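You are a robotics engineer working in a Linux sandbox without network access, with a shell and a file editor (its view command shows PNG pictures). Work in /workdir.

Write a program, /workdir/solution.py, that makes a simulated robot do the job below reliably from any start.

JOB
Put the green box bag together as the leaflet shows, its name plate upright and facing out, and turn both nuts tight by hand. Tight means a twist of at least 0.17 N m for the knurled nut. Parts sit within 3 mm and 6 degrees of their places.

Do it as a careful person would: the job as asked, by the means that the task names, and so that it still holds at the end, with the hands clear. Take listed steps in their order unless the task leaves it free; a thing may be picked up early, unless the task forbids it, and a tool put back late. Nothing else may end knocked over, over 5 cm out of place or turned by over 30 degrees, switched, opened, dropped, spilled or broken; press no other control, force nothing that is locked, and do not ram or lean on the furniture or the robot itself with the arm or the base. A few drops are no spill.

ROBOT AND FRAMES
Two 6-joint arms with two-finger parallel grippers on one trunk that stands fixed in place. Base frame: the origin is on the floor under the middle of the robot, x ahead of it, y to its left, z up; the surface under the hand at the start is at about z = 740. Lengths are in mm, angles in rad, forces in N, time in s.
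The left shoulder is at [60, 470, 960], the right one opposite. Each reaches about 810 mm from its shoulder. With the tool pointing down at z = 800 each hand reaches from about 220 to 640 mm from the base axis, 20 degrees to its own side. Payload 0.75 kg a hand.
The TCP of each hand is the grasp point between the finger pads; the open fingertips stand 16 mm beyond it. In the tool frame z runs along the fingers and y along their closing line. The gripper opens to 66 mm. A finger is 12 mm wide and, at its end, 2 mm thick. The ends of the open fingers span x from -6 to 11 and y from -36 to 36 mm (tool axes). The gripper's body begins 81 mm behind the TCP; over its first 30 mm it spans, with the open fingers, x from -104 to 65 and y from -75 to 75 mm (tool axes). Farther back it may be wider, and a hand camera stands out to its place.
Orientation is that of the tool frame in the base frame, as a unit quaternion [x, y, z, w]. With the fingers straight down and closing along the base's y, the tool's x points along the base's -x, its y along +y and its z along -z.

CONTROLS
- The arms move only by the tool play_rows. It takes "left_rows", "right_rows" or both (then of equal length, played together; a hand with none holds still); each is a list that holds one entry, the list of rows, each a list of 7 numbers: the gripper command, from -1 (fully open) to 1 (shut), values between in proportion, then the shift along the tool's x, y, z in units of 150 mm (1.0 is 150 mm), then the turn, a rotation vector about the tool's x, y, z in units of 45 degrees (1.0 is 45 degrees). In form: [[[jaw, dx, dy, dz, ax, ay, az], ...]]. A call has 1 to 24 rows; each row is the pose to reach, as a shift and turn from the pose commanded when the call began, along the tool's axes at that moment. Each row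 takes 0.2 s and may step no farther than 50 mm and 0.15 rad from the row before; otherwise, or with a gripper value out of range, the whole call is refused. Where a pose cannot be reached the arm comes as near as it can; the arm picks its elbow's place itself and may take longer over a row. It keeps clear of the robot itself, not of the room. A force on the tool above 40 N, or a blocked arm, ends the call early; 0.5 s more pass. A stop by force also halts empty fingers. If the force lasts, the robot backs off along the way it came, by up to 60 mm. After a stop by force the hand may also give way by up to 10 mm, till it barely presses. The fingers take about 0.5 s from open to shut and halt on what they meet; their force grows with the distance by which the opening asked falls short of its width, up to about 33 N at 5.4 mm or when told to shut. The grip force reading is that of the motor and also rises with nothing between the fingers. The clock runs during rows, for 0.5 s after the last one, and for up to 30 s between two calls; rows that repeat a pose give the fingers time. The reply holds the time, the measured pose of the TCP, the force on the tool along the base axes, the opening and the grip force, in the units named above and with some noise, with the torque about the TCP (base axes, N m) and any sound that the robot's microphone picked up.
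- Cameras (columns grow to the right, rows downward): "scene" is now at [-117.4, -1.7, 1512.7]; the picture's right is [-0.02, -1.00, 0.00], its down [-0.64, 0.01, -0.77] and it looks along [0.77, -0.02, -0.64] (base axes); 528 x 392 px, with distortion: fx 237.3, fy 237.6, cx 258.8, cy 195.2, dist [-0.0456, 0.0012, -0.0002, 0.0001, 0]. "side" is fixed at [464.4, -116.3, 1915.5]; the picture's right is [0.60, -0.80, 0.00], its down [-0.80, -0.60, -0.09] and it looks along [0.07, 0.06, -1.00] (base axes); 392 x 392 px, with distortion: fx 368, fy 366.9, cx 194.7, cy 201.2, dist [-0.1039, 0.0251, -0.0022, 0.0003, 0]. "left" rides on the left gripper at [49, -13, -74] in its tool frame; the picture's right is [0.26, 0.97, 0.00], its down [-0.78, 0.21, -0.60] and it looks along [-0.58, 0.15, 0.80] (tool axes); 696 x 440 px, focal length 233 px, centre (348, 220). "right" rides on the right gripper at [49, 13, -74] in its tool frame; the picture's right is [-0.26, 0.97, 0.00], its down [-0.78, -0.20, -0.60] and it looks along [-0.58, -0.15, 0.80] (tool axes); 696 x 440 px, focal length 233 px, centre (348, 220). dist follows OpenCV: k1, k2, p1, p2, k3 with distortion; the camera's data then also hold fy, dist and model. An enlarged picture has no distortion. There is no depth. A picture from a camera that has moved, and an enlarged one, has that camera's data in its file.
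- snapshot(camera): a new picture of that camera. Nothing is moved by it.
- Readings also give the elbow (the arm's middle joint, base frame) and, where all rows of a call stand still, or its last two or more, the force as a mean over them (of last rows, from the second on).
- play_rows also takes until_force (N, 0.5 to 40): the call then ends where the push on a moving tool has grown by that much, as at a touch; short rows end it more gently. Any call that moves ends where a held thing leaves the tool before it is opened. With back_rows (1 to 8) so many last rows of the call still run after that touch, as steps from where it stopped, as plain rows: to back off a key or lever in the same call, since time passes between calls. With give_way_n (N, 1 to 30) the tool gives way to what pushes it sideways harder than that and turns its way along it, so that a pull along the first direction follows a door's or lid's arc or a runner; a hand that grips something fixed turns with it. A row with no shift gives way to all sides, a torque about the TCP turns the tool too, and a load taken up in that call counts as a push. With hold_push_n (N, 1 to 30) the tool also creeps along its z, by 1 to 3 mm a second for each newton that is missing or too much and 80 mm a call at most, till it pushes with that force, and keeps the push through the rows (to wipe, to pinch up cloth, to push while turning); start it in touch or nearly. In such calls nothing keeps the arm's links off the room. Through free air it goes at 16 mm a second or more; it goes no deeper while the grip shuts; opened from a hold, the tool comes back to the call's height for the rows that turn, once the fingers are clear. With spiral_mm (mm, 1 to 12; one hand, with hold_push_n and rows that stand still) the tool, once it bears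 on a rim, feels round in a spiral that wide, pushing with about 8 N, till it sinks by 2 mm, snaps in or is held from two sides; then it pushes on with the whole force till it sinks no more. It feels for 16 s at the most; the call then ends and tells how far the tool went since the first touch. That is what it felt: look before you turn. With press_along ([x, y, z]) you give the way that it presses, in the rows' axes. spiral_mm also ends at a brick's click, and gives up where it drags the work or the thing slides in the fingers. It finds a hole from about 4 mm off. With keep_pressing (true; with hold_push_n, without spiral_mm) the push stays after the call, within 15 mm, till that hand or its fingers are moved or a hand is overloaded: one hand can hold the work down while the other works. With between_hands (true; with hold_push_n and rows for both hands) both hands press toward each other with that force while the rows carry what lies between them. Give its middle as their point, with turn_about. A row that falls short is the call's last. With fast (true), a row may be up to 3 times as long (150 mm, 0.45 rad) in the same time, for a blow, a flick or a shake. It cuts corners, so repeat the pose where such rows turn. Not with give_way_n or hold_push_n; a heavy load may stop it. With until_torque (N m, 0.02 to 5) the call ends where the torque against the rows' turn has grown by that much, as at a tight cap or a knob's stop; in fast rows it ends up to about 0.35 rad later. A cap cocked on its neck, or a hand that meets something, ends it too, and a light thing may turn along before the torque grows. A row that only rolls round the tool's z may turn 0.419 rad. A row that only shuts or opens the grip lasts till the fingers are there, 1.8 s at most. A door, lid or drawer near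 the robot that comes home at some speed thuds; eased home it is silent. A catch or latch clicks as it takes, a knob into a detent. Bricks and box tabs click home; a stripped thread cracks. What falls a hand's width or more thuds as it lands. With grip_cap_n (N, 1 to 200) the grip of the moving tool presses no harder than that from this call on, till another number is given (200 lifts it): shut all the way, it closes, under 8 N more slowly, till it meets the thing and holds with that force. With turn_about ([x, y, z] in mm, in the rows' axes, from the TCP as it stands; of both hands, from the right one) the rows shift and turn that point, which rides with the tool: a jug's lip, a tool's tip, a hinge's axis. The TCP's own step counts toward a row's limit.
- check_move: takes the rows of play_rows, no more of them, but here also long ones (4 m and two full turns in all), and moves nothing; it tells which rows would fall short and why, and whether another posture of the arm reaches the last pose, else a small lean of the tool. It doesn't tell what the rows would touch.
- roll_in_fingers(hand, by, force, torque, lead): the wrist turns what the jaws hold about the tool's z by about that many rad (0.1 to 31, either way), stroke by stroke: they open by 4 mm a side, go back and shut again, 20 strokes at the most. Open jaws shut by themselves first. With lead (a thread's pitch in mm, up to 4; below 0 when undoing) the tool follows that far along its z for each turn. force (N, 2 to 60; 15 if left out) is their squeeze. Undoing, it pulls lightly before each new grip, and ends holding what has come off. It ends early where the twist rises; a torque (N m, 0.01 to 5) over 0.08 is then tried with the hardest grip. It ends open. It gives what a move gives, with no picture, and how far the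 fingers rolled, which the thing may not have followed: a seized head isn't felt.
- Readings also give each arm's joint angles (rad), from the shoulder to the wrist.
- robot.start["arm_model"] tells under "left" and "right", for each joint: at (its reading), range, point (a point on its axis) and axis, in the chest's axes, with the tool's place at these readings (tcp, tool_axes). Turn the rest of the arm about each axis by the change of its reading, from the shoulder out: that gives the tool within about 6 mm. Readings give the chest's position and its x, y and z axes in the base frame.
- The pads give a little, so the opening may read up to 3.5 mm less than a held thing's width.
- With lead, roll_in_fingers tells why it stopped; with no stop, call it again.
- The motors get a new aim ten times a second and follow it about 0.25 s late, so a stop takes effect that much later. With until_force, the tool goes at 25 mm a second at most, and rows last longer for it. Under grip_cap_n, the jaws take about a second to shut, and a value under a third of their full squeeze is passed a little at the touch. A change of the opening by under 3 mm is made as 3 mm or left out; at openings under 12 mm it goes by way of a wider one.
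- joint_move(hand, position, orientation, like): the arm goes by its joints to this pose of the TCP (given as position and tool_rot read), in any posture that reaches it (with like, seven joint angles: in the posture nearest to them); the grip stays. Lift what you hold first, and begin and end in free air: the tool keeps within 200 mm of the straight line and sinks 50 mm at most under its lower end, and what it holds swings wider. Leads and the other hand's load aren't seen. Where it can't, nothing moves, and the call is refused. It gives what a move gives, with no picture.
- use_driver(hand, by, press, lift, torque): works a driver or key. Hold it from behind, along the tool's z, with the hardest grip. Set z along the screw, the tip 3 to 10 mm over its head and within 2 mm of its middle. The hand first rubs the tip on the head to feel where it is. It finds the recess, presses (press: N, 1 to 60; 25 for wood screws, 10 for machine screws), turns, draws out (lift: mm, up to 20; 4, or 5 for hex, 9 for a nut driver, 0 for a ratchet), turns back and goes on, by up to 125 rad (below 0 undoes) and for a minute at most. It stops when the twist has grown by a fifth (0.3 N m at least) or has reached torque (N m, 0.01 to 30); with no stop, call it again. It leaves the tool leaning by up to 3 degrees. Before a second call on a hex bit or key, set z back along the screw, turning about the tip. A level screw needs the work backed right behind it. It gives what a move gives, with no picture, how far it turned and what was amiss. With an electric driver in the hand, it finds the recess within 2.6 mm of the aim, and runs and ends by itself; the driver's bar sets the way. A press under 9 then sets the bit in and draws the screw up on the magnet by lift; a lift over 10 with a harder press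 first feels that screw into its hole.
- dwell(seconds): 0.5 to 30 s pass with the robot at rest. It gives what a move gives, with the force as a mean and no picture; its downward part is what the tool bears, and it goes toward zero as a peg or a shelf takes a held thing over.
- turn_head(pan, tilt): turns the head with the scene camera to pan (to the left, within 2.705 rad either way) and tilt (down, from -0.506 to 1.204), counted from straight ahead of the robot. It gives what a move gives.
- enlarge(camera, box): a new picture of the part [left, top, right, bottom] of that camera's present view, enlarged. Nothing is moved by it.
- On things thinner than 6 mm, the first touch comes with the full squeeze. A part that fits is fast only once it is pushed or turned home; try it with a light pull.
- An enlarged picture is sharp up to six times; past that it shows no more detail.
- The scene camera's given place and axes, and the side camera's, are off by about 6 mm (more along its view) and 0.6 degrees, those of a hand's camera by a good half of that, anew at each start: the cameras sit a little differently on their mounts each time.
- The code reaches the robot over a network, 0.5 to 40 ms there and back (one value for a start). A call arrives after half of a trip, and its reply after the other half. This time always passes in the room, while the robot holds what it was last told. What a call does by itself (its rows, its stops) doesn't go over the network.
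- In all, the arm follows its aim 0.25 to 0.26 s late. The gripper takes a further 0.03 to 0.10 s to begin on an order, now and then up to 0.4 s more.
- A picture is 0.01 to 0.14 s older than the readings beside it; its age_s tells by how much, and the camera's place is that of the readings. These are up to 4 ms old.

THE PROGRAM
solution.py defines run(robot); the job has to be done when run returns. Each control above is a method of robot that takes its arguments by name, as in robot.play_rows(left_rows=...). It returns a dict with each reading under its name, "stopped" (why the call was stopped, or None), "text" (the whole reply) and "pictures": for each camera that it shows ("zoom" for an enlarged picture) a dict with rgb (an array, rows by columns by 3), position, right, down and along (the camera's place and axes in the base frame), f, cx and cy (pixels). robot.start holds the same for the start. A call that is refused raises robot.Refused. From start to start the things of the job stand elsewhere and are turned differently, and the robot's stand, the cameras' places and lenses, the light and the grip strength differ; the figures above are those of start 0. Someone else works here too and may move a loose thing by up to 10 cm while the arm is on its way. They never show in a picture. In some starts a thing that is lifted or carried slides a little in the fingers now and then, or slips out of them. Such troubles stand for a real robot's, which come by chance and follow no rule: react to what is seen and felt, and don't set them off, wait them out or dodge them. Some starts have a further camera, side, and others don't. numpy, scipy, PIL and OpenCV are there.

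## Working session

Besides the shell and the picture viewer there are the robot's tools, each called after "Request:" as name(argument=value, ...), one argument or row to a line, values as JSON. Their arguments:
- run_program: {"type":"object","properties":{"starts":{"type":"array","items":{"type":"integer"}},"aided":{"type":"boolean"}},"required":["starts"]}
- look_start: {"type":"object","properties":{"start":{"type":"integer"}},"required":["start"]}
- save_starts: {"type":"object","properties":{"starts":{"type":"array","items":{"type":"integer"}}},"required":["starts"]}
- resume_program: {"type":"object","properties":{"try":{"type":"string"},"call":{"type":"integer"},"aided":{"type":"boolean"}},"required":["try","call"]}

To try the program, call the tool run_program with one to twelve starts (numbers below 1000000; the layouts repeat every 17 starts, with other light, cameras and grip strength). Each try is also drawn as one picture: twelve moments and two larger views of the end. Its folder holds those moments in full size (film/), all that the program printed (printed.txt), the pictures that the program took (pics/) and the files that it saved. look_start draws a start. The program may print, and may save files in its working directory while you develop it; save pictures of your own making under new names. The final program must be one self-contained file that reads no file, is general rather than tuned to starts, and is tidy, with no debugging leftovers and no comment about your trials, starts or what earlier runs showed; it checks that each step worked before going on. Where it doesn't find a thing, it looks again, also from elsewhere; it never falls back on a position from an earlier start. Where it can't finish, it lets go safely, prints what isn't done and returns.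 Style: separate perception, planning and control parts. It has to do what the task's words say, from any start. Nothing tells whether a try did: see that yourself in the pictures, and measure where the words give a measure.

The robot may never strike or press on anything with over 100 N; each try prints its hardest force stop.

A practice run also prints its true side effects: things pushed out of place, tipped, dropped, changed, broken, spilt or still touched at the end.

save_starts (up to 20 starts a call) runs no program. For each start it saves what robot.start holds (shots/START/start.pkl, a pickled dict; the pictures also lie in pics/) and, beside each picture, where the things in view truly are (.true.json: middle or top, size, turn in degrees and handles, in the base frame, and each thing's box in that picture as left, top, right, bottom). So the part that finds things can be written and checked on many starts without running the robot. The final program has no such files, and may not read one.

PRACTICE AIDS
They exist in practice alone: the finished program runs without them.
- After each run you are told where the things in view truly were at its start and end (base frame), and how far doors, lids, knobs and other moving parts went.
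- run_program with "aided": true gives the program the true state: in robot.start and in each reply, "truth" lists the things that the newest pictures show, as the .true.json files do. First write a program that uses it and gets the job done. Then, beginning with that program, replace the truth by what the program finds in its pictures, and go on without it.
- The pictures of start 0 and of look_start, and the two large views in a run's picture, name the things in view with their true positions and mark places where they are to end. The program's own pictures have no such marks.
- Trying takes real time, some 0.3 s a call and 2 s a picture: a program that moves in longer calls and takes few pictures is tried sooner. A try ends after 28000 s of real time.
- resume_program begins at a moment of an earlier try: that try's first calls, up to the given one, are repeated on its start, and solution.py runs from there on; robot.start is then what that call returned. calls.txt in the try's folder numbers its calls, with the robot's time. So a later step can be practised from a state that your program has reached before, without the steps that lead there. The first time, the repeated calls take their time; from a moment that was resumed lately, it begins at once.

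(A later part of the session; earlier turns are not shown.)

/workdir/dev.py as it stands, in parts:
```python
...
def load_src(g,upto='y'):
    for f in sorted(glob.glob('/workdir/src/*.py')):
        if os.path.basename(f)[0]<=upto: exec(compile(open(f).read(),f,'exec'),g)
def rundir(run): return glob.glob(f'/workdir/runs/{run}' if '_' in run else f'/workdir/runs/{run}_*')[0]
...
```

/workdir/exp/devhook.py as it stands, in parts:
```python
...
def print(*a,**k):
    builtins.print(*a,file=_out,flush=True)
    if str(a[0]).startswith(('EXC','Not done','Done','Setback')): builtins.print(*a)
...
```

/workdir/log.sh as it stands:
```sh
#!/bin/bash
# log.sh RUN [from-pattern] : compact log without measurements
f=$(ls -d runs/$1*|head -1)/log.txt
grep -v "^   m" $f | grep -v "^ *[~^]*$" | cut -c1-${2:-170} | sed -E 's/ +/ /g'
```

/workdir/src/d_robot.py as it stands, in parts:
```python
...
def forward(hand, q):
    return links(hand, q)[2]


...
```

Request:
run_program(
  starts=[9,10,11,14,0,13],
)

```text
start 9: the program ran to its end; ended at 3389 s after 1660 calls; force stops 0; side effects: none; picture: runs/034_start9/film.png
truly, at the start (base frame, mm): bag lining middle [583.0, 89.0, 788.0], turned 88.0 degrees; divider middle [485.0, 336.0, 791.0], turned -86.0 degrees; divider middle [490.0, 268.0, 791.0], turned -86.0 degrees; mirror panel middle [495.0, 196.0, 790.0], turned -86.0 degrees; name plate middle [500.0, 128.0, 762.0], turned -86.0 degrees; bag rim middle [410.0, -346.0, 757.0], turned -98.0 degrees; bag handle middle [644.0, -423.0, 776.0], turned -163.0 degrees; leather washer middle [633.0, -89.0, 744.0], turned -86.0 degrees; leather washer middle [390.0, -173.0, 744.0], turned 104.0 degrees; knurled nut middle [333.0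, 175.0, 751.0], turned 145.0 degrees; knurled nut middle [419.0, 167.0, 751.0], turned 116.0 degrees; box bag middle [466.0, -100.0, 807.0], turned -90.0 degrees; rim rest middle [410.0, -346.0, 747.0], turned -98.0 degrees; panel holder middle [492.0, 234.0, 752.0], turned -86.0 degrees
truly, at the end (base frame, mm): bag lining middle [268.0, -5.0, 797.0], turned 88.0 degrees; divider middle [270.0, 29.0, 798.0], turned -2.0 degrees; divider middle [267.0, -39.0, 798.0], turned -2.0 degrees; mirror panel middle [269.0, -5.0, 797.0], turned -92.0 degrees; name plate middle [231.0, -4.0, 825.0], turned -92.0 degrees; bag rim middle [268.0, -5.0, 847.0], turned -92.0 degrees; bag handle middle [268.0, -5.0, 887.0], turned -92.0 degrees; leather washer middle [272.0, 90.0, 860.0], turned -155.0 degrees; leather washer middle [265.0, -100.0, 860.0], turned -35.0 degrees; knurled nut middle [272.0, 90.0, 876.0], turned 26.0 degrees; knurled nut middle [265.0, -100.0, 876.0], turned -126.0 degrees
Setback: dropped on purpose: plate
Setback: the plate isn't held the way that was planned
Setback: the left arm was stopped: None
Setback: the left arm was stopped: None
Setback: the left arm was stopped: None
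Setback: dropped on purpose: rim
Setback: dropped on purpose: handle
Setback: the right hand doesn't see the washer 1
Setback: dropped on purpose: washer 1
Setback: dropped on purpose: washer 2
Setback: dropped on purpose: nut 1
Setback: dropped on purpose: nut 2
Done: the bag is put together, and both nuts are tight

start 10: the program ran to its end; ended at 3042 s after 1440 calls; force stops 0; side effects: none; picture: runs/034_start10/film.png
truly, at the start (base frame, mm): bag lining middle [644.0, 156.0, 788.0], turned -78.0 degrees; divider middle [536.0, 371.0, 791.0], turned -104.0 degrees; divider middle [519.0, 306.0, 791.0], turned -104.0 degrees; mirror panel middle [501.0, 236.0, 790.0], turned -104.0 degrees; name plate middle [484.0, 170.0, 762.0], turned -104.0 degrees; bag rim middle [518.0, -327.0, 757.0], turned -98.0 degrees; bag handle middle [679.0, -149.0, 776.0], turned -104.0 degrees; leather washer middle [319.0, -112.0, 744.0], turned -81.0 degrees; leather washer middle [390.0, -217.0, 744.0], turned 101.0 degrees; knurled nut middle [397.0, 160.0, 751.0], turned -116.0 degrees; knurled nut middle [281.0, 201.0, 751.0], turned 102.0 degrees; box bag middle [516.0, -50.0, 807.0], turned -90.0 degrees; panel holder middle [511.0, 273.0, 752.0], turned -104.0 degrees
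truly, at the end (base frame, mm): bag lining middle [258.0, 9.0, 797.0], turned -89.0 degrees; divider middle [258.0, 43.0, 798.0], turned 1.0 degrees; divider middle [259.0, -25.0, 798.0], turned 1.0 degrees; mirror panel middle [258.0, 9.0, 797.0], turned -89.0 degrees; name plate middle [220.0, 8.0, 826.0], turned -89.0 degrees; bag rim middle [258.0, 9.0, 848.0], turned -89.0 degrees; bag handle middle [258.0, 9.0, 887.0], turned 91.0 degrees; leather washer middle [260.0, -85.0, 861.0], turned 9.0 degrees; knurled nut middle [256.0, 105.0, 876.0], turned 53.0 degrees; knurled nut middle [659.0, -3.0, 752.0], turned 101.0 degrees
Setback: dropped on purpose: plate
Setback: dropped on purpose: rim
Setback: the right arm was stopped: stopped in row 10 (right hand): the held thing left the tool; the commanded pose is now the measured one
Setback: the right arm was stopped: stopped in row 6 (right hand): the held thing left the tool; the commanded pose is now the measured one
Setback: dropped on purpose: handle
Setback: dropped on purpose: washer 1
Setback: dropped on purpose: washer 2
Setback: the right hand doesn't see the washer 2
Setback: dropped on purpose: nut 1
Setback: dropped on purpose: nut 2
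Setback: no way is found to get at the nut 2
Setback: no way is found to get at the nut 2
Setback: no way is found to get at the nut 2
Setback: no way is found to get at the nut 2
Setback: no way is found to get at the nut 2
Setback: no way is found to get at the nut 2
Setback: no way is found to get at the nut 2
Setback: no way is found to get at the nut 2
Setback: no way is found to get at the nut 2
Not done: fit the nut 2, tighten the nut 1, tighten the nut 2

start 11: the program ran to its end; ended at 2545 s after 1319 calls; force stops 0; side effects: none; picture: runs/034_start11/film.png
truly, at the start (base frame, mm): bag lining middle [684.0, 226.0, 788.0], turned -148.0 degrees; divider middle [513.0, 377.0, 791.0], turned -82.0 degrees; divider middle [522.0, 309.0, 791.0], turned -82.0 degrees; mirror panel middle [531.0, 238.0, 790.0], turned -82.0 degrees; name plate middle [540.0, 170.0, 762.0], turned -82.0 degrees; bag rim middle [540.0, -338.0, 757.0], turned -96.0 degrees; bag handle middle [710.0, -345.0, 776.0], turned -108.0 degrees; leather washer middle [655.0, -116.0, 744.0], turned 101.0 degrees; leather washer middle [288.0, -291.0, 744.0], turned -151.0 degrees; knurled nut middle [332.0, 84.0, 751.0], turned 61.0 degrees; knurled nut middle [324.0, 281.0, 751.0], turned 122.0 degrees; panel holder middle [527.0, 276.0, 752.0], turned -82.0 degrees; box bag middle [516.0, -50.0, 807.0], turned -90.0 degrees; rim rest middle [540.0, -338.0, 747.0], turned -96.0 degrees
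truly, at the end (base frame, mm): bag lining middle [266.0, 13.0, 797.0], turned 86.0 degrees; divider middle [268.0, 47.0, 798.0], turned -4.0 degrees; divider middle [264.0, -21.0, 798.0], turned -4.0 degrees; mirror panel middle [266.0, 12.0, 797.0], turned -94.0 degrees; name plate middle [228.0, 16.0, 825.0], turned -94.0 degrees; bag rim middle [266.0, 14.0, 847.0], turned 87.0 degrees; bag handle middle [266.0, 13.0, 886.0], turned -93.0 degrees; leather washer middle [271.0, 108.0, 860.0], turned 142.0 degrees; leather washer middle [260.0, -82.0, 860.0], turned 147.0 degrees; knurled nut middle [260.0, -81.0, 876.0], turned -156.0 degrees; knurled nut middle [272.0, 108.0, 875.0], turned 145.0 degrees
Setback: dropped on purpose: plate
Setback: dropped on purpose: rim
Setback: dropped on purpose: handle
Setback: dropped on purpose: washer 1
Setback: dropped on purpose: washer 2
Setback: dropped on purpose: nut 1
Setback: dropped on purpose: nut 2
Done: the bag is put together, and both nuts are tight

start 14: the program ran to its end; ended at 1038 s after 477 calls; force stops 0; side effects: none; picture: runs/034_start14/film.png
truly, at the start (base frame, mm): bag lining middle [671.0, 134.0, 788.0], turned -54.0 degrees; divider middle [620.0, 475.0, 791.0], turned -101.0 degrees; divider middle [607.0, 408.0, 791.0], turned -101.0 degrees; mirror panel middle [593.0, 337.0, 790.0], turned -101.0 degrees; name plate middle [580.0, 271.0, 762.0], turned -101.0 degrees; bag rim middle [665.0, -121.0, 757.0], turned -71.0 degrees; bag handle middle [493.0, -237.0, 776.0], turned 59.0 degrees; leather washer middle [427.0, -32.0, 744.0], turned 15.0 degrees; leather washer middle [327.0, -136.0, 744.0], turned -129.0 degrees; knurled nut middle [365.0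, 130.0, 751.0], turned 74.0 degrees; knurled nut middle [434.0, 414.0, 751.0], turned -30.0 degrees; box bag middle [516.0, 50.0, 807.0], turned -90.0 degrees; rim rest middle [665.0, -121.0, 747.0], turned -71.0 degrees
truly, at the end (base frame, mm): bag lining middle [271.0, 10.0, 797.0], turned -90.0 degrees; divider middle [620.0, 475.0, 791.0], turned -101.0 degrees; divider middle [607.0, 408.0, 791.0], turned -101.0 degrees; mirror panel middle [593.0, 337.0, 790.0], turned -101.0 degrees; name plate middle [580.0, 271.0, 762.0], turned -101.0 degrees; bag rim middle [665.0, -121.0, 757.0], turned -71.0 degrees; bag handle middle [493.0, -237.0, 776.0], turned 59.0 degrees; leather washer middle [427.0, -32.0, 744.0], turned 15.0 degrees; leather washer middle [406.0, 250.0, 744.0], turned -38.0 degrees; knurled nut middle [336.0, 248.0, 751.0], turned 104.0 degrees; knurled nut middle [434.0, 414.0, 751.0], turned -30.0 degrees
Setback: the left arm was stopped: stopped in row 5 (left hand): the held thing left the tool; the commanded pose is now the measured one
Setback: the lining has slipped out of the left hand
Setback: no way is found to get at the lining
Setback: no way is found to get at the lining
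Setback: no way is found to get at the lining
Setback: no way is found to get at the lining
Setback: no way is found to get at the lining
Setback: no way is found to get at the lining
Setback: no way is found to get at the lining
Setback: no way is found to get at the lining
Not done: fit the lining, fit the divider 1, fit the divider 2, fit the mirror, fit the plate, fit the rim, fit the handle, fit the washer 1, fit the washer 2, fit the nut 1, fit the nut 2, tighten the nut 1, tighten the nut 2

start 0: the program ran to its end; ended at 3488 s after 1676 calls; force stops 0; side effects: none; picture: runs/034_start0/film.png
truly, at the start (base frame, mm): bag lining middle [601.0, 64.0, 788.0], turned 71.0 degrees; divider middle [478.0, 378.0, 791.0], turned -86.0 degrees; divider middle [483.0, 311.0, 791.0], turned -86.0 degrees; mirror panel middle [489.0, 239.0, 790.0], turned -86.0 degrees; name plate middle [494.0, 171.0, 762.0], turned -86.0 degrees; bag rim middle [503.0, -300.0, 757.0], turned -75.0 degrees; bag handle middle [678.0, -349.0, 776.0], turned 79.0 degrees; leather washer middle [564.0, -83.0, 744.0], turned -166.0 degrees; leather washer middle [387.0, -253.0, 744.0], turned 99.0 degrees; knurled nut middle [414.0, 168.0, 751.0], turned 87.0 degrees; knurled nut middle [387.0, 238.0, 751.0], turned 168.0 degrees; box bag middle [466.0, -50.0, 807.0], turned -90.0 degrees; panel holder middle [486.0, 277.0, 752.0], turned -86.0 degrees; rim rest middle [503.0, -300.0, 747.0], turned -75.0 degrees
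truly, at the end (base frame, mm): bag lining middle [263.0, -4.0, 797.0], turned -94.0 degrees; divider middle [266.0, 30.0, 798.0], turned -4.0 degrees; divider middle [261.0, -38.0, 798.0], turned 176.0 degrees; mirror panel middle [263.0, -4.0, 797.0], turned -94.0 degrees; name plate middle [225.0, -1.0, 825.0], turned -94.0 degrees; bag rim middle [263.0, -3.0, 847.0], turned -94.0 degrees; bag handle middle [262.0, -4.0, 887.0], turned 86.0 degrees; leather washer middle [270.0, 91.0, 860.0], turned -124.0 degrees; leather washer middle [256.0, -98.0, 860.0], turned -17.0 degrees; knurled nut middle [270.0, 92.0, 876.0], turned 128.0 degrees; knurled nut middle [256.0, -98.0, 876.0], turned -42.0 degrees
Setback: the left arm was stopped: stopped in row 5 (left hand): the held thing left the tool; the commanded pose is now the measured one
Setback: the left arm was stopped: stopped in row 5 (left hand): the held thing left the tool; the commanded pose is now the measured one
Setback: dropped on purpose: plate
Setback: the plate isn't held the way that was planned
Setback: dropped on purpose: rim
Setback: dropped on purpose: handle
Setback: the left hand doesn't see the washer 1
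Setback: dropped on purpose: washer 1
Setback: dropped on purpose: washer 2
Setback: dropped on purpose: nut 1
Setback: dropped on purpose: nut 2
Done: the bag is put together, and both nuts are tight

start 13: the program ran to its end; ended at 7813 s after 3042 calls; force stops 0; side effects: none; picture: runs/034_start13/film.png
truly, at the start (base frame, mm): bag lining middle [309.0, 310.0, 788.0], turned -3.0 degrees; divider middle [575.0, 312.0, 791.0], turned -70.0 degrees; divider middle [599.0, 248.0, 791.0], turned -70.0 degrees; mirror panel middle [624.0, 181.0, 790.0], turned -70.0 degrees; name plate middle [648.0, 117.0, 762.0], turned -70.0 degrees; bag rim middle [552.0, -357.0, 757.0], turned -87.0 degrees; bag handle middle [651.0, -321.0, 776.0], turned -87.0 degrees; leather washer middle [444.0, -82.0, 744.0], turned -18.0 degrees; leather washer middle [434.0, -185.0, 744.0], turned -55.0 degrees; knurled nut middle [453.0, 103.0, 751.0], turned -84.0 degrees; knurled nut middle [233.0, 137.0, 751.0], turned 117.0 degrees; box bag middle [516.0, -50.0, 807.0], turned -90.0 degrees; rim rest middle [552.0, -357.0, 747.0], turned -87.0 degrees
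truly, at the end (base frame, mm): bag lining middle [263.0, 13.0, 797.0], turned -90.0 degrees; divider middle [263.0, 47.0, 798.0], turned 0.0 degrees; divider middle [263.0, -22.0, 798.0], turned 0.0 degrees; mirror panel middle [263.0, 12.0, 797.0], turned -90.0 degrees; name plate middle [223.0, 13.0, 826.0], turned -90.0 degrees; bag rim middle [262.0, 13.0, 848.0], turned -90.0 degrees; bag handle middle [259.0, -179.0, 750.0], turned 57.0 degrees; leather washer middle [444.0, -82.0, 744.0], turned -18.0 degrees; leather washer middle [434.0, -185.0, 744.0], turned -55.0 degrees; knurled nut middle [453.0, 103.0, 751.0], turned -84.0 degrees; knurled nut middle [396.0, 210.0, 751.0], turned 27.0 degrees
Setback: dropped on purpose: plate
Setback: the right arm was stopped: stopped in row 10 (right hand): the held thing left the tool; the commanded pose is now the measured one
Setback: the right arm was stopped: None
Setback: the right arm was stopped: None
Setback: dropped on purpose: rim
Setback: the right arm was stopped: stopped in row 5 (right hand): the held thing left the tool; the commanded pose is now the measured one
Setback: dropped on purpose: handle
Setback: the handle can't be taken in a way that gets it to its place
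Setback: the handle can't be taken in a way that gets it to its place
Setback: the handle can't be taken in a way that gets it to its place
Setback: the handle can't be taken in a way that gets it to its place
Setback: the handle can't be taken in a way that gets it to its place
Setback: the handle can't be taken in a way that gets it to its place
Setback: the handle can't be taken in a way that gets it to its place
Setback: the handle can't be taken in a way that gets it to its place
Not done: fit the handle, fit the washer 1, fit the washer 2, fit the nut 1, fit the nut 2, tighten the nut 1, tighten the nut 2
```

```bash
cd /workdir && F="settle\|_sinks_to\|review_table\|_height_in\|move_by\|_take_anew\|_turn_firmly\|SOUND"; echo "#### 14"; ./log.sh 034_start14 210 | grep -v "$F" | sed -n 4,32p; echo "#### 9"; ./log.sh 034_start9 210 | grep -v "$F" | sed -n '/DROP plate/,/DROP rim/p'
```

```text
#### 14
 take c36-48 1s washer 1 left lean 25 gap 22.3 off [-1.57 0.06 -0.25 -0.36 0.16 0.16]
 set_down c48-57 1s left F [1.8, -0.9, -3.4]
 relay c63-63 1s nut 1 picks 364 left lean 0 pinch [ 0. 0. 10.5] w25 cost 0.0 goal [330. 245. 740.] tilt 0 yaw 30
 take c63-76 0s nut 1 left lean 0 gap 23.8 off [-2.46 0.15 -1.1 -0.64 -0.99 0.02]
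 set_down c76-84 0s left F [0.7, -0.6, -1.6]
 take c90-102 1s bag left lean 0 gap 26.6 off [-0.61 0. -1.31 -0. -0.35 0. ]
 set_down c102-110 1s left F [1.3, -2.3, -0.6]
== bring_bag c33-116 23s () t=211 clock 208.4 
 take c119-133 1s lining left lean 35 gap 50.0 off [-6.45 -1.42 1.65 0.79 -0.71 0.98]
== _seating c133-133 0s left lean 35 pinch [ 0. 0. 86.] w61 cost 2.8 goal [0. 0. 0. slip 6.0 1.4
 _engage c136-159 3s True height 79.4
 STOP 162 play_rows stopped in row 5 (left hand): the held thing left the tool; the commanded pose is now the measured one
Setback: the left arm was stopped: stopped in row 5 (left hand): the held thing left the tool; the commanded pose is now the measured one
== _seating c165-165 0s NONE slip 5.3 1.8
 relay c165-165 3s lining picks 1 left lean 35 pinch [ 0. 0. 86.] w61 cost 0.1 goal [296. 350. 742.] tilt 2 yaw 0
Setback: the lining has slipped out of the left hand
 likely_spots c188-188 2s lining near [298. 344. 776.] []
 likely_spots c208-208 8s lining near [298. 344. 776.] [[246.0, 11.0, 824.0], [267.0, 1.0, 877.0]]
 identify c222-222 7s lining False unread set() m1.50 e0.57 t177 | m1.49 e0.62 t174 | m1.43 e0.33 t44
 identify c234-234 6s lining True [263. 6. 843.] tilt 180 yaw 90 unread set() m2.03 e1.00 t180 | m1.79 e0.80 t178 | m1.66 e0.50 t48
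 drag c234-234 0s lining None None 
Setback: no way is found to get at the lining
 likely_spots c252-252 2s lining near [263. 6. 843.] [[287.0, 2.0, 824.0], [264.0, 2.0, 886.0], [239.0, 13.0, 839.0]]
 identify c267-267 7s lining True [262. 7. 844.] tilt 180 yaw -90 unread set() m2.03 e1.00 t180 | m1.98 e1.00 t180 | m1.56 e0.45 t4
 drag c267-267 0s lining None None 
Setback: no way is found to get at the lining
 likely_spots c285-285 2s lining near [262. 7. 844.] [[283.0, 7.0, 798.0], [240.0, 12.0, 825.0]]
 identify c299-299 6s lining True [262. 5. 843.] tilt 180 yaw -90 unread set() m2.02 e0.99 t180 | m1.65 e0.67 t180 | m1.47 e0.41 t3
 drag c299-299 0s lining None None 
#### 9
DROP plate 11/15 [274. 11. 133.] tilt 0 yaw -90
Setback: dropped on purpose: plate
 likely_spots c339-339 3s plate near [274. 11. 873.] [[325.0, 25.0, 747.0]]
 READ plate right camera c 349 [2] False
 identify c352-352 4s plate True [309. 24. 741.] tilt 89 yaw 95 unread {'plate'} m2.07 e0.99 t91 | m2.07 e0.99 t91 | m2.07 e0.99 t91
 relay c352-352 1s plate picks 6 left lean 15 pinch [ 0. 2.65 26. ] w50 cost 7.4 goal [400. 261. 742.] tilt 90 yaw 0
 take c352-368 1s plate left lean 15 gap 49.0 off [-0.04 -0.17 1.61 0.11 0.08 0.15]
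 set_down c368-378 12s left F [1.1, -1.2, -0.6]
 likely_spots c395-395 2s plate near [401. 261. 742.] [[401.0, 243.0, 745.0]]
 identify c408-408 4s plate True [401. 260. 742.] tilt 90 yaw 0 unread {'plate'} m2.07 e0.96 t90 | m2.07 e0.96 t90 | m2.07 e0.96 t90
 take c408-424 0s plate left lean 40 gap 48.6 off [ 2.67 0.55 4.31 -0.66 -0.86 0.85]
== _seating c424-424 0s NONE slip 5.0 1.4
 relay c424-424 1s plate picks 1 left lean 40 pinch [ 0. 2.65 26. ] w50 cost 0.3 goal [330. 299. 742.] tilt 84 yaw -180
 set_down c424-433 1s left F [1.5, 0.4, -1.3]
 likely_spots c450-450 2s plate near [330. 298. 741.] [[332.0, 314.0, 744.0]]
 identify c463-463 4s plate True [331. 300. 742.] tilt 90 yaw 180 unread {'plate'} m2.03 e0.91 t90 | m2.03 e0.91 t90 | m2.03 e0.91 t90
 take c463-478 1s plate left lean 40 gap 48.6 off [ 2.13 0.71 3.73 -0.72 -1.49 1.16]
== _seating c478-478 0s left lean 40 pinch [ 0. 2.65 26. ] w50 cost 2.8 goal [0. slip 4.3 2.0
 READ plate scene camera c 481 [1] True
Setback: the plate isn't held the way that was planned
== _seating c485-485 0s NONE slip 28.4 179.9
 relay c485-485 2s plate picks 1 left lean 40 pinch [ 0. 2.65 26. ] w50 cost 0.3 goal [400. 229. 744.] tilt 95 yaw -180
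 set_down c485-492 2s left F [2.5, -2.4, -2.3]
 likely_spots c509-509 2s plate near [399. 227. 742.] [[400.0, 241.0, 744.0]]
 identify c522-522 4s plate True [400. 226. 742.] tilt 90 yaw -180 unread {'plate'} m2.08 e0.96 t90 | m2.07 e0.96 t90 | m2.07 e0.96 t90
 take c522-538 0s plate left lean 40 gap 49.0 off [ 1.41 0.74 3.21 -0.72 -1.48 1.2 ]
== _seating c538-538 0s left lean 40 pinch [ 0. 2.65 26. ] w50 cost 2.9 goal [0. slip 3.4 2.0
 READ plate scene camera c 541 [0] True
Setback: the left arm was stopped: None
== _seating c550-550 0s left lean 40 pinch [ 0. 2.65 26. ] w50 cost 2.9 goal [0. slip 0.8 1.3
Setback: the left arm was stopped: None
== _seating c560-560 0s left lean 40 pinch [ 0. 2.65 26. ] w50 cost 2.9 goal [0. slip 1.0 1.6
Setback: the left arm was stopped: None
== _seating c570-570 0s NONE slip 1.0 1.8
 relay c570-570 1s plate picks 1 left lean 40 pinch [ 0. 2.65 26. ] w50 cost 0.3 goal [330. 299. 742.] tilt 85 yaw -180
 set_down c570-579 3s left F [1.6, -0.6, -2.8]
 likely_spots c596-596 2s plate near [331. 298. 741.] [[331.0, 314.0, 744.0]]
 identify c609-609 3s plate True [331. 298. 742.] tilt 90 yaw 180 unread {'plate'} m2.04 e0.93 t90 | m2.04 e0.93 t90 | m2.04 e0.93 t90
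 take c609-624 0s plate left lean 40 gap 49.0 off [ 1.06 -0.24 3.28 -0.15 -1.56 -0.51]
== _seating c624-624 0s left lean 40 pinch [ 0. 2.65 26. ] w50 cost 2.8 goal [0. slip 3.3 1.7
 READ plate scene camera c 627 [0] True
 _engage c628-643 1s True height 20.6
== fit c570-652 20s ('plate',) t=1279 clock 1345.3 [ 0.25 -0.01 -0.83 -0.01 -0.01 0.05]
 take c655-667 0s rim right lean 0 gap 18.9 off [-1.82 -0.23 0.36 0.07 0.16 -0.04]
== _seating c667-667 0s right lean 0 pinch [ 0. 34.5 5.5] w19 cost 0.0 goal [0. 0. slip 1.9 0.2
DROP rim 14/17 [281. -20. 159.] tilt 0 yaw 90
```

```bash
cd /workdir && cat > t28.py <<'E'
from dev import *
load_src(globals(),'m')
def show(run,a,b,hand,text=False):
    d=pickle.load(open(rundir(run)+'/dev.pkl','rb'));P={p['call']:p for p in d['play']}
    for k in range(a,b+1):
        n,args,r=d['log'][k]
        if n!='play_rows': continue
        p=P.get(k);print(k,p and p['by'],'gap',r[hand+'_finger_gap'],'F',r[hand+'_ft_force'],'pos',r[hand+'_position'],*(('cmd',forward(hand,p['commands'][-1])[:3,3].round(),p['commands'][-1],'q-c',((p['q']-p['commands'][-1])*1000).round()) if p else ()))
        if text: print('    ',[l[:260] for l in r['text'].split('\n') if any(w in l for w in('short','reach','limit','clear','stopp'))])
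if __name__=='__main__': show(sys.argv[1],int(sys.argv[2]),int(sys.argv[3]),sys.argv[4],len(sys.argv)>5)
E
python3 t28.py 034_start9 542 549 left t; python3 t28.py 034_start14 159 167 left;  ./log.sh 034_start13 210 | grep -v "settle\|_sinks_to\|review_table\|_height_in\|move_by\|SOUND" | sed -n '/DROP plate/,/DROP rim/p'
```

```text
543 settle gap 49.0 F [-1.8, 3.3, 0.0] pos [244.8, -4.4, 882.3] cmd [244.  -6. 890.] [ 0.98  1.25  0.26  0.75  2.17 -1.79] q-c [ -3. -10.  50. -15. -20. -20.]
     []
544 settle gap 49.0 F [-2.1, 2.5, -0.4] pos [248.4, -2.4, 884.4] cmd [247.  -5. 893.] [ 0.97  1.26  0.23  0.76  2.18 -1.78] q-c [ -2. -13.  59. -22. -21. -25.]
     []
545 settle gap 49.0 F [-2.5, 3.7, 0.8] pos [248.2, -2.5, 885.2] cmd [248.  -5. 894.] [ 0.97  1.26  0.23  0.76  2.19 -1.77] q-c [ -2. -44. 118. -36. -47. -52.]
     []
546 settle gap 49.0 F [-1.2, 1.9, 0.6] pos [260.1, 0.7, 902.5] cmd [248.  -5. 894.] [ 0.97  1.27  0.2   0.77  2.2  -1.76] q-c [-22. -48.  56. -30. -15. -25.]
     ['left hand out of reach, approached as far as the arm can: row 5 (row 5: joint 2, 5 at its end (1 is at the shoulder); short by 6.0 mm and 0.017 rad)']
547 settle gap 49.0 F [1.6, -0.8, 0.4] pos [249.6, -1.1, 888.5] cmd [238.  -7. 879.] [ 0.99  1.29  0.22  0.77  2.18 -1.77] q-c [ -21. -105.  166.  -57.  -59.  -75.]
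     []
548 pause gap 49.0 F [0.5, -1.0, 1.0] pos [249.5, -1.1, 888.3] cmd [250.  -1. 889.] [ 0.97  1.19  0.38  0.72  2.12 -1.84] q-c [ 0. -0.  2.  0. -0.  0.]
     []
549 follow gap 49.0 F [-0.7, -0.1, -2.7] pos [234.4, -2.6, 912.6] cmd [236.  -2. 926.] [ 0.99  1.09  0.45  0.74  2.13 -1.82] q-c [  4.  51. -45.   8.  20.  21.]
     []
160 follow gap 50.0 F [1.1, 0.0, 0.9] pos [272.6, 17.1, 922.3] cmd [273.  15. 925.] [0.99 0.27 1.83 0.71 0.59 2.09] q-c [-4.  3.  4.  1.  8. -5.]
161 follow gap 50.0 F [0.2, 0.8, -0.1] pos [272.7, 16.9, 899.0] cmd [274.  14. 903.] [0.99 0.31 1.85 0.78 0.54 2.01] q-c [-1.  3.  8. -2. -1. -1.]
162 follow gap 36.7 F [-0.5, 0.0, 0.7] pos [273.2, 16.0, 884.8] cmd [274.  14. 881.] [0.99 0.35 1.87 0.86 0.5  1.92] q-c [  0. -12.   2. -22.  10.  19.]
163 pause gap 20.9 F [-1.4, 1.0, -0.7] pos [272.8, 17.0, 884.0] cmd [273.  16. 885.] [0.99 0.34 1.87 0.83 0.51 1.94] q-c [-0. -0.  2. -5.  1.  6.]
164 follow gap 0.0 F [0.1, -1.1, -2.4] pos [269.8, 15.4, 1025.2] cmd [ 270.   15. 1037.] [0.99 0.12 1.65 0.52 0.83 2.34] q-c [ 0. 18.  7. -1.  0.  3.]
165 pause gap 0.0 F [0.4, -1.4, -1.7] pos [269.8, 15.4, 1026.1] cmd [ 200.  620. 1050.] [-0.82 -0.51  2.09  0.    1.57 -0.52] q-c [ 3.  7.  6. -3.  2. -2.]
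166 follow gap 0.0 F [-0.1, 0.4, 0.2] pos [307.7, 345.3, 881.6] cmd [307. 350. 879.] [0.32 0.3  1.94 0.18 1.49 0.29] q-c [ 4. -7. -3. 16. -5.  3.]
167 pause gap 0.0 F [0.1, -0.3, 0.8] pos [307.4, 345.4, 881.5] cmd [307. 350. 879.] [0.32 0.3  1.94 0.18 1.49 0.29] q-c [ 4. -6. -3. 16. -3.  3.]
DROP plate 13/21 [368. -33. 119.] tilt 5 yaw -86
Setback: dropped on purpose: plate
 likely_spots c308-308 2s plate near [368. -33. 859.] [[406.0, -20.0, 756.0]]
 READ plate scene camera c 309 [1] True
 identify c321-321 4s plate True [405. -20. 772.] tilt 179 yaw 95 unread set() m2.11 e0.99 t1 | m2.11 e0.99 t1 | m2.11 e0.99 t1
 relay c321-321 2s plate picks 18 right lean 45 pinch [-16. 0. 6.] w3.5 cost 11.9 goal [ 321. -255. 772.] tilt 123 yaw 162
 take c321-334 0s plate right lean 45 gap 2.8 off [-0.17 0.05 -0.14 -0.02 0.15 -0.3 ]
 set_down c334-343 3s right F [1.3, 0.5, -1.7]
 likely_spots c362-362 2s plate near [ 320. -255. 771.] [[337.0, -250.0, 742.0]]
 identify c375-375 3s plate True [ 330. -265. 741.] tilt 90 yaw 156 unread {'plate'} m2.12 e1.00 t90 | m2.11 e0.99 t90 | m2.09 e0.98 t90
 take c375-390 0s plate right lean 40 gap 48.6 off [ 1.63 -0.71 3.5 0.89 0.31 -0.84]
== _seating c390-390 0s NONE slip 3.9 1.3
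 relay c390-390 1s plate picks 1 right lean 40 pinch [ 0. 2.65 26. ] w50 cost 0.3 goal [ 408. -329. 742.] tilt 85 yaw -150
 set_down c390-399 1s right F [2.9, 2.4, -3.0]
 likely_spots c416-416 2s plate near [ 410. -327. 742.] [[402.0, -314.0, 742.0]]
 identify c429-429 4s plate True [ 410. -328. 741.] tilt 89 yaw -150 unread {'plate'} m2.08 e0.95 t89 | m2.07 e0.95 t89 | m2.07 e0.95 t89
 take c429-445 0s plate right lean 40 gap 48.6 off [ 1.86 -0.19 4.2 0.86 -1.28 0.07]
== _seating c445-445 0s NONE slip 4.5 1.5
 relay c445-445 1s plate picks 1 right lean 40 pinch [ 0. 2.65 26. ] w50 cost 0.3 goal [ 279. -245. 742.] tilt 84 yaw 90
 set_down c445-453 1s right F [1.0, 1.0, -1.6]
 likely_spots c472-472 2s plate near [ 279. -245. 741.] [[294.0, -245.0, 742.0]]
 identify c485-485 4s plate True [ 278. -245. 741.] tilt 90 yaw 89 unread {'plate'} m2.12 e0.99 t90 | m2.12 e0.99 t90 | m2.12 e0.99 t90
 take c485-499 0s plate right lean 40 gap 48.6 off [ 0.86 -0.04 4.17 0.37 -1.55 0.07]
== _seating c499-499 0s right lean 40 pinch [ 0. 2.65 26. ] w50 cost 2.9 goal [0 slip 4.0 1.6
 STOP 500 play_rows stopped in row 10 (right hand): the held thing left the tool; the commanded pose is now the measured one
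Setback: the right arm was stopped: stopped in row 10 (right hand): the held thing left the tool; the commanded pose is now the measured one
 likely_spots c523-523 2s plate near [ 278. -178. 828.] [[281.0, -133.0, 742.0]]
 identify c536-536 4s plate True [ 264. -133. 742.] tilt 90 yaw 89 unread {'plate'} m2.10 e1.00 t90 | m2.10 e1.00 t90 | m2.10 e1.00 t89
 drag c536-536 1s plate right [-40. -69.28 0. ] slant 45 at [ 272.34 -125.82 760.53]
 likely_spots c565-565 2s plate near [ 224. -202. 742.] [[279.0, -138.0, 742.0]]
 identify c578-578 4s plate True [ 262. -138. 742.] tilt 90 yaw 88 unread {'plate'} m2.11 e1.00 t90 | m2.11 e1.00 t90 | m2.11 e1.00 t90
 drag c578-578 1s plate right [-40. -69.28 0. ] slant 45 at [ 269.49 -152.1 760.86]
 likely_spots c608-608 2s plate near [ 222. -208. 742.] [[280.0, -137.0, 742.0]]
 identify c621-621 4s plate True [ 263. -138. 742.] tilt 90 yaw 89 unread {'plate'} m2.11 e1.00 t90 | m2.11 e1.00 t90 | m2.11 e1.00 t90
 drag c621-621 1s plate right [-40. -69.28 0. ] slant 45 at [ 269.97 -151.74 760.61]
 likely_spots c650-650 2s plate near [ 223. -207. 742.] [[280.0, -137.0, 742.0]]
 identify c663-663 4s plate True [ 263. -137. 742.] tilt 90 yaw 89 unread {'plate'} m2.11 e1.00 t90 | m2.11 e1.00 t90 | m2.11 e1.00 t90
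 drag c663-663 1s plate right [-40. -69.28 0. ] slant 45 at [ 271.01 -130.21 760.82]
 likely_spots c692-692 2s plate near [ 223. -207. 742.] [[243.0, -203.0, 742.0]]
 identify c705-705 3s plate True [ 227. -203. 742.] tilt 90 yaw 90 unread {'plate'} m2.11 e0.98 t90 | m2.11 e0.98 t90 | m2.11 e0.98 t90
 take c705-720 0s plate right lean 40 gap 48.6 off [ 0.63 -0.5 4.16 0.84 -1.88 -0.63]
== _seating c720-720 0s right lean 40 pinch [ 0. 2.65 26. ] w50 cost 3.0 goal [0 slip 3.8 2.2
 READ plate scene camera c 723 [0] True
Setback: the right arm was stopped: None
== _seating c730-730 0s right lean 40 pinch [ 0. 2.65 26. ] w50 cost 3.0 goal [0 slip 0.3 1.3
 _engage c733-739 0s False height 26.2
Setback: the right arm was stopped: None
== _seating c748-748 0s right lean 40 pinch [ 0. 2.65 26. ] w50 cost 3.0 goal [0 slip 1.5 2.0
 _engage c751-763 1s True height 18.2
== fit c748-772 2s ('plate',) t=1449 clock 1729.0 [ 0.19 -0.37 -0.69 0.18 -0.03 -0.07]
 take c775-787 0s rim right lean 0 gap 18.9 off [-1.18 -0.27 -1.09 0.34 0.47 0.04]
== _seating c787-787 0s right lean 0 pinch [ 0. 34.5 5.5] w19 cost 0.0 goal [0. 0. slip 1.6 0.6
DROP rim 16/21 [331. -28. 155.] tilt 0 yaw 90
```

```bash
cd /workdir && F="settle\|_sinks_to\|review_table\|_height_in\|move_by\|_take_anew\|_turn_firmly\|SOUND\|likely_spots"; ./log.sh 034_start13 170 | grep "move_by" | head -12;  ./log.sh 034_start13 190 | grep -v "$F" | sed -n '/DROP handle/,$p' | head -22; echo "#### 10"; ./log.sh 034_start10 210 | grep -v "$F" | sed -n '/DROP washer 1/,$p' | head -42
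```

```text
 move_by c542-543 0s [-0. -0. -7.] [ 272.74 -123.04 762.61] F [-0.8, -0.5, 9.4]
 move_by c543-544 0s [-40. -69.28 0. ] [ 234.22 -192.23 759.05] F [1.8, 2.1, -3.3]
 move_by c544-545 0s [ 0. 0. 45.] [ 234.58 -193.12 803.78] F [1.4, 0.7, -2.4]
 move_by c585-586 0s [-0. -0. -7.] [ 270.57 -149.08 762.59] F [-1.0, -1.8, 10.7]
 move_by c586-587 0s [-40. -69.28 0. ] [ 232.77 -217.68 759.16] F [1.8, 0.6, -1.6]
 move_by c587-588 0s [ 0. 0. 45.] [ 232.27 -219.66 804.31] F [1.8, 1.2, -1.7]
 move_by c627-628 0s [-0. -0. -7.] [ 271.27 -147.97 762.38] F [-2.3, -1.4, 11.4]
 move_by c628-629 0s [-40. -69.28 0. ] [ 233.33 -217.73 759.16] F [2.2, 1.8, -3.0]
 move_by c629-630 0s [ 0. 0. 45.] [ 232.62 -219.07 803.21] F [1.8, 0.5, -2.9]
 move_by c669-670 0s [-0. -0. -7.] [ 272.81 -126.48 761.98] F [-1.8, -1.5, 10.2]
 move_by c670-671 0s [-40. -69.28 0. ] [ 236.03 -193.03 762.44] F [2.3, 3.3, 4.1]
 move_by c671-672 0s [ 0. 0. 45.] [ 233.49 -197.31 803.32] F [1.2, 1.9, -2.6]
DROP handle 12/19 [ 310. -110. 133.] tilt 0 yaw 63
Setback: dropped on purpose: handle
 identify c966-966 3s handle True [ 285. -188. 753.] tilt 95 yaw -127 unread set() m2.15 e0.95 t95 | m2.15 e0.95 t95
 drag c966-966 2s handle right [ -0. -80. 0.] slant 30 at [ 245.13 -147.43 770.45]
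 identify c1008-1008 3s handle True [ 288. -200. 753.] tilt 95 yaw -125 unread set() m2.17 e0.96 t95 | m2.17 e0.96 t95
 drag c1008-1008 2s handle right [ 20. -34.64 0. ] slant 45 at [ 251.33 -169.15 764.5 ]
 identify c1050-1050 4s handle True [ 286. -198. 753.] tilt 95 yaw -125 unread set() m2.17 e0.96 t95 | m2.17 e0.96 t95
 drag c1050-1050 2s handle right [ 20. -34.64 0. ] slant 30 at [ 245.37 -158.79 770.68]
 identify c1092-1092 3s handle True [ 288. -195. 753.] tilt 95 yaw -124 unread set() m2.17 e0.96 t95 | m2.17 e0.96 t95
 drag c1092-1092 2s handle right [ 20. -34.64 0. ] slant 45 at [ 250.62 -164.64 764.14]
 identify c1134-1134 3s handle True [ 285. -193. 753.] tilt 95 yaw -125 unread set() m2.18 e0.97 t95 | m2.18 e0.97 t95
 drag c1134-1134 2s handle right [ 20. -34.64 0. ] slant 30 at [ 244.23 -154.01 770.71]
 identify c1176-1176 4s handle True [ 287. -190. 753.] tilt 95 yaw -125 unread set() m2.14 e0.94 t95 | m2.14 e0.94 t95
 drag c1176-1176 2s handle right [ -0. -80. 0.] slant 30 at [ 245.43 -151.13 770.3 ]
 identify c1218-1218 3s handle True [ 288. -200. 753.] tilt 95 yaw -124 unread set() m2.17 e0.96 t95 | m2.17 e0.96 t95
Setback: the handle can't be taken in a way that gets it to its place
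 drag c1223-1223 2s handle right [ 20. -34.64 0. ] slant 45 at [ 255.1 -164.99 764.73]
 identify c1266-1266 3s handle True [ 287. -199. 753.] tilt 95 yaw -124 unread set() m2.17 e0.96 t95 | m2.17 e0.95 t95
 drag c1266-1266 2s handle right [ 20. -34.64 0. ] slant 45 at [ 254.72 -163.81 764.75]
 identify c1309-1309 4s handle True [ 286. -197. 753.] tilt 95 yaw -124 unread set() m2.17 e0.96 t95 | m2.17 e0.96 t95
 drag c1309-1309 2s handle right [ 20. -34.64 0. ] slant 30 at [ 244.1 -158.75 770.37]
 identify c1352-1352 3s handle True [ 288. -193. 753.] tilt 95 yaw -125 unread set() m2.18 e0.96 t95 | m2.18 e0.96 t95
#### 10
DROP washer 1 3/23 [389. 279. 25.] tilt 1 yaw 102
Setback: dropped on purpose: washer 1
 identify c783-783 2s washer 1 True [396. 306. 740.] tilt 0 yaw -180 unread set() m2.04 e0.91 t0 | m2.03 e0.91 t0 | m2.00 e0.90 t180
 take c783-797 0s washer 1 left lean 0 gap 23.2 off [-2. -0.06 0.54 -0.02 0.53 0.01]
== _seating c797-797 0s left lean 0 pinch [0. 0. 6.5] w25 cost 0.3 goal [0. 0. 0.] slip 2.1 0.5
 _engage c801-807 1s True height 8.7
== fit c756-816 13s ('washer 1',) t=1424 clock 1603.6 [ 0.05 -0.24 0.29 0.13 -0.13 -0.01]
 take c819-836 0s washer 2 right lean 0 gap 23.7 off [ 0.47 0.13 0.14 -0.02 0.13 -0.01]
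== _seating c836-836 0s right lean 0 pinch [0. 0. 6.5] w25 cost 0.3 goal [0. 0. 0. slip 0.5 0.1
DROP washer 2 17/33 [ 328. -146. 138.] tilt 1 yaw 100
Setback: dropped on purpose: washer 2
 identify c874-874 2s washer 2 True [ 337. -153. 740.] tilt 0 yaw -180 unread set() m2.06 e0.93 t0 | m2.06 e0.93 t0 | m2.03 e0.93 t180
Setback: the right hand doesn't see the washer 2
 take c887-903 0s washer 2 right lean 0 gap 23.8 off [-0.89 0.11 -0.18 -0.05 0.3 -0.01]
== _seating c903-903 0s right lean 0 pinch [0. 0. 6.5] w25 cost 0.3 goal [0. 0. 0. slip 1.0 0.3
 _engage c907-917 1s True height 9.2
== fit c883-926 7s ('washer 2',) t=1581 clock 1827.2 [-0.39 -0.53 0.47 0.12 0.15 0.01]
 take c929-941 0s nut 1 left lean 0 gap 23.5 off [-0.78 0.12 -2.25 -2.14 -6.85 -0.05]
== _seating c941-941 0s NONE slip 1.9 7.2
 relay c941-941 0s nut 1 picks 1 left lean 0 pinch [ 0. 0. 10.5] w25 cost 0.0 goal [400. 245. 740.] tilt 0 yaw -120
 set_down c941-949 2s left F [-0.3, 0.6, -1.0]
 take c955-967 0s nut 1 left lean 0 gap 23.4 off [-1.73 -0.12 -1.08 -0.05 -0.74 0.05]
== _seating c967-967 0s left lean 0 pinch [ 0. 0. 10.5] w25 cost 0.1 goal [0. 0. slip 1.9 0.7
DROP nut 1 16/25 [311. 129. 155.] tilt 0 yaw -25
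Setback: dropped on purpose: nut 1
 identify c1005-1005 8s nut 1 True [322. 145. 740.] tilt 0 yaw 0 unread set() m1.98 e0.97 t0 | m1.96 e0.95 t1 | m1.62 e0.72 t86
 take c1005-1018 0s nut 1 left lean 0 gap 24.2 off [-0.01 -0.08 -0.8 -0.06 -0.49 0. ]
== _seating c1018-1018 0s left lean 0 pinch [ 0. 0. 10.5] w25 cost 0.1 goal [0. 0. slip 0.8 0.5
 _takes c1022-1031 0s True height 5.8
 STOP 1084 play_rows stopped in row 13 (left hand): the torque grew by the amount asked; the commanded pose is now the measured one
== fit c976-1091 20s ('nut 1',) t=1989 clock 2183.8 [-0.45 -0.29 1.31 0.05 -0.08 0. ]
 relay c1094-1094 2s nut 2 picks 113 left lean 30 pinch [ 0. 0. 10.5] w25 cost 3.5 goal [400. -35. 740.] tilt 0 yaw 15
 take c1094-1106 0s nut 2 left lean 30 gap 23.2 off [ 0.36 0.17 -1.54 -0.67 -0.22 0.31]
 set_down c1106-1114 2s left F [4.2, -3.6, -1.9]
 take c1120-1132 1s nut 2 right lean 0 gap 23.8 off [-0.49 -0.01 -1.73 0.27 0.37 -0.02]
== _seating c1132-1132 0s right lean 0 pinch [ 0. 0. 10.5] w25 cost 0.2 goal [0. 0. slip 1.8 0.5
DROP nut 2 20/41 [333. -53. 144.] tilt 1 yaw 129
Setback: dropped on purpose: nut 2
 identify c1190-1190 8s nut 2 True [677. -12. 752.] tilt 85 yaw -89 unread set() m1.98 e0.97 t87 | m1.98 e0.97 t85 | m1.96 e0.95 t86
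 drag c1190-1190 3s nut 2 None None 
Setback: no way is found to get at the nut 2
 identify c1221-1221 7s nut 2 True [677. -12. 752.] tilt 85 yaw -89 unread set() m1.98 e0.97 t85 | m1.97 e0.96 t85 | m1.97 e0.96 t86
```

```bash
cd /workdir && grep -n "def skin_of" -B1 -A22 src/g_search.py | cut -d- -f2- ; sed -n '/^class Shape/,/^def cast/p' src/b_shapes.py | head -75
```

```text
@lru_cache(None)
172:def skin_of(kind):
    points, normals, materials = kind.shape.skin(260 if kind is KINDS["mirror"] else 160)
    if kind is KINDS["mirror"]:
        materials = np.where((np.abs(points - kind.shape.middle)[:, ::2] < GLASS).all(1), MATERIAL["glass"], materials)
    return points, normals, materials


def on_table(shape, places, height=0.0):
    """The poses raised or lowered until the shape's lowest point is at a height over the table."""
    places = places.copy()
    places[..., 2, 3] = TABLE + height - (places[..., 2, :3] @ shape.hull.T).min(-1)
    return places


def height_of(shape, places):
    return places[..., 2, 3] - on_table(shape, places)[..., 2, 3]


class PoseSearch:
    """Tries a part in all poses against the evidence of some pictures, not far from where it was last known."""

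    def __init__(self, name, views, near):
        self.kind, self.views, self.near = kind_of(name), views, near
class Shape:
    """pieces: (material, points) of convex pieces. marks: (material, other material, loop, face normal) of
    outlines on a flat face, running anticlockwise round the first material. trust tells which points on the
    edges are modelled well enough to measure by."""

    def __init__(self, pieces, marks=(), grain=2.0, trust=None):
        self.points = np.vstack([p for _, p in pieces] + [m[2] for m in marks])
        self.materials = [MATERIAL[m] for m, _ in pieces]
        self.low, self.high = self.points.min(0), self.points.max(0)
        self.planes, self.bounds, self.corners = [], [], []
        edges, first = [], 0
        for piece, (material, points) in enumerate(pieces):
            hull = ConvexHull(points)
            self.planes.append(hull.equations[np.unique(hull.equations.round(4), axis=0, return_index=True)[1]])
            self.bounds.append((points.min(0), points.max(0)))
            self.corners.append(points[hull.vertices])
            for face, corners in enumerate(hull.simplices):
                for k, other in enumerate(hull.neighbors[face]):
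                    a, b = hull.equations[face, :3], hull.equations[other, :3]
                    if other > face and a @ b < 0.9999:
                        edges.append((*(np.delete(corners, k) + first), *a, *b, MATERIAL[material], -1, piece))
            first += len(points)
        for material, other, loop, normal in marks:
            for k in range(len(loop)):
                edges.append((first + k, first + (k + 1) % len(loop), *normal, *normal,
                              MATERIAL[material], MATERIAL[other], -1))
            first += len(loop)
        self._cut(np.array(edges), grain)
        self.cloud = self.at[np.unique((self.at / 3.5).round(), axis=0, return_index=True)[1]]
        self.trusted = np.ones(len(self.at), bool) if trust is None else trust(self.at)
        self.middle = (self.low + self.high) / 2
        self.hull = self.points[ConvexHull(self.points).vertices]

    def _cut(self, edges, grain):
        """Cuts the edges into short bits and leaves out those where two pieces join."""
        ends = edges[:, :2].astype(int)
        lengths = norm(self.points[ends[:, 1]] - self.points[ends[:, 0]])
        counts = np.ceil(lengths / grain).astype(int)
        index = np.repeat(np.arange(len(edges)), counts)
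        share = np.concatenate([(np.arange(n) + 0.5) / n for n in counts])
        a, b = self.points[ends[index, 0]], self.points[ends[index, 1]]
        at, n1, n2 = a + share[:, None] * (b - a), edges[index, 2:5], edges[index, 5:8]
        beside = unit(n2 - n1 * np.sum(n1 * n2, 1)[:, None]), unit(n1 - n2 * np.sum(n1 * n2, 1)[:, None])
        free = ~(self.contains(at + 0.2 * n2 - 0.05 * beside[1]) | self.contains(at + 0.2 * n1 - 0.05 * beside[0]))
        index = index[free]
        self.at, self.along, self.n1, self.n2 = at[free], unit(b - a)[free], n1[free], n2[free]
        self.length = (lengths / counts)[index]
        self.inner, self.outer, self.piece = edges[index, 8:].astype(int).T
        self.sharp = np.sum(self.n1 * self.n2, 1) < 0.8

    def skin(self, count):
        """Points spread evenly over the faces that look out into the open, with their normals (the longer, the more
        area a point stands for) and materials."""
        hulls = [ConvexHull(corners) for corners in self.corners]
        faces = np.vstack([hull.points[hull.simplices] for hull in hulls])
        normals = np.vstack([hull.equations[:, :3] for hull in hulls])
        materials = np.repeat(self.materials, [len(hull.simplices) for hull in hulls])
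        areas = norm(np.cross(faces[:, 1] - faces[:, 0], faces[:, 2] - faces[:, 0]))
        rng = np.random.default_rng(0)
        face = rng.choice(len(faces), 30 * count, p=areas / areas.sum())
        points = np.sum(faces[face] * rng.dirichlet(np.ones(3), len(face))[..., None], 1)
        shut_in = np.any([self.contains(points + way * normals[face]) for way in (0.3, *range(2, 160, 2))], 0)
        points, normals, materials = points[~shut_in], normals[face[~shut_in]], materials[face[~shut_in]]
        gaps, nearest, picked = np.full(len(points), np.inf), np.zeros(len(points), int), []
        for k in range(count):
            picked.append(gaps.argmax())
            apart = norm(points - points[picked[-1]]) + 20 * norm(normals - normals[picked[-1]])
            gaps, nearest = np.minimum(gaps, apart), np.where(apart < gaps, k, nearest)
        shares = np.bincount(nearest) * count / len(points)
        return points[picked], normals[picked] * shares[:, None], materials[picked]

    def contains(self, points):
        inside = np.zeros(len(points), bool)
        for planes, (low, high) in zip(self.planes, self.bounds):
            near = np.flatnonzero(((points > low) & (points < high)).all(1))
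```

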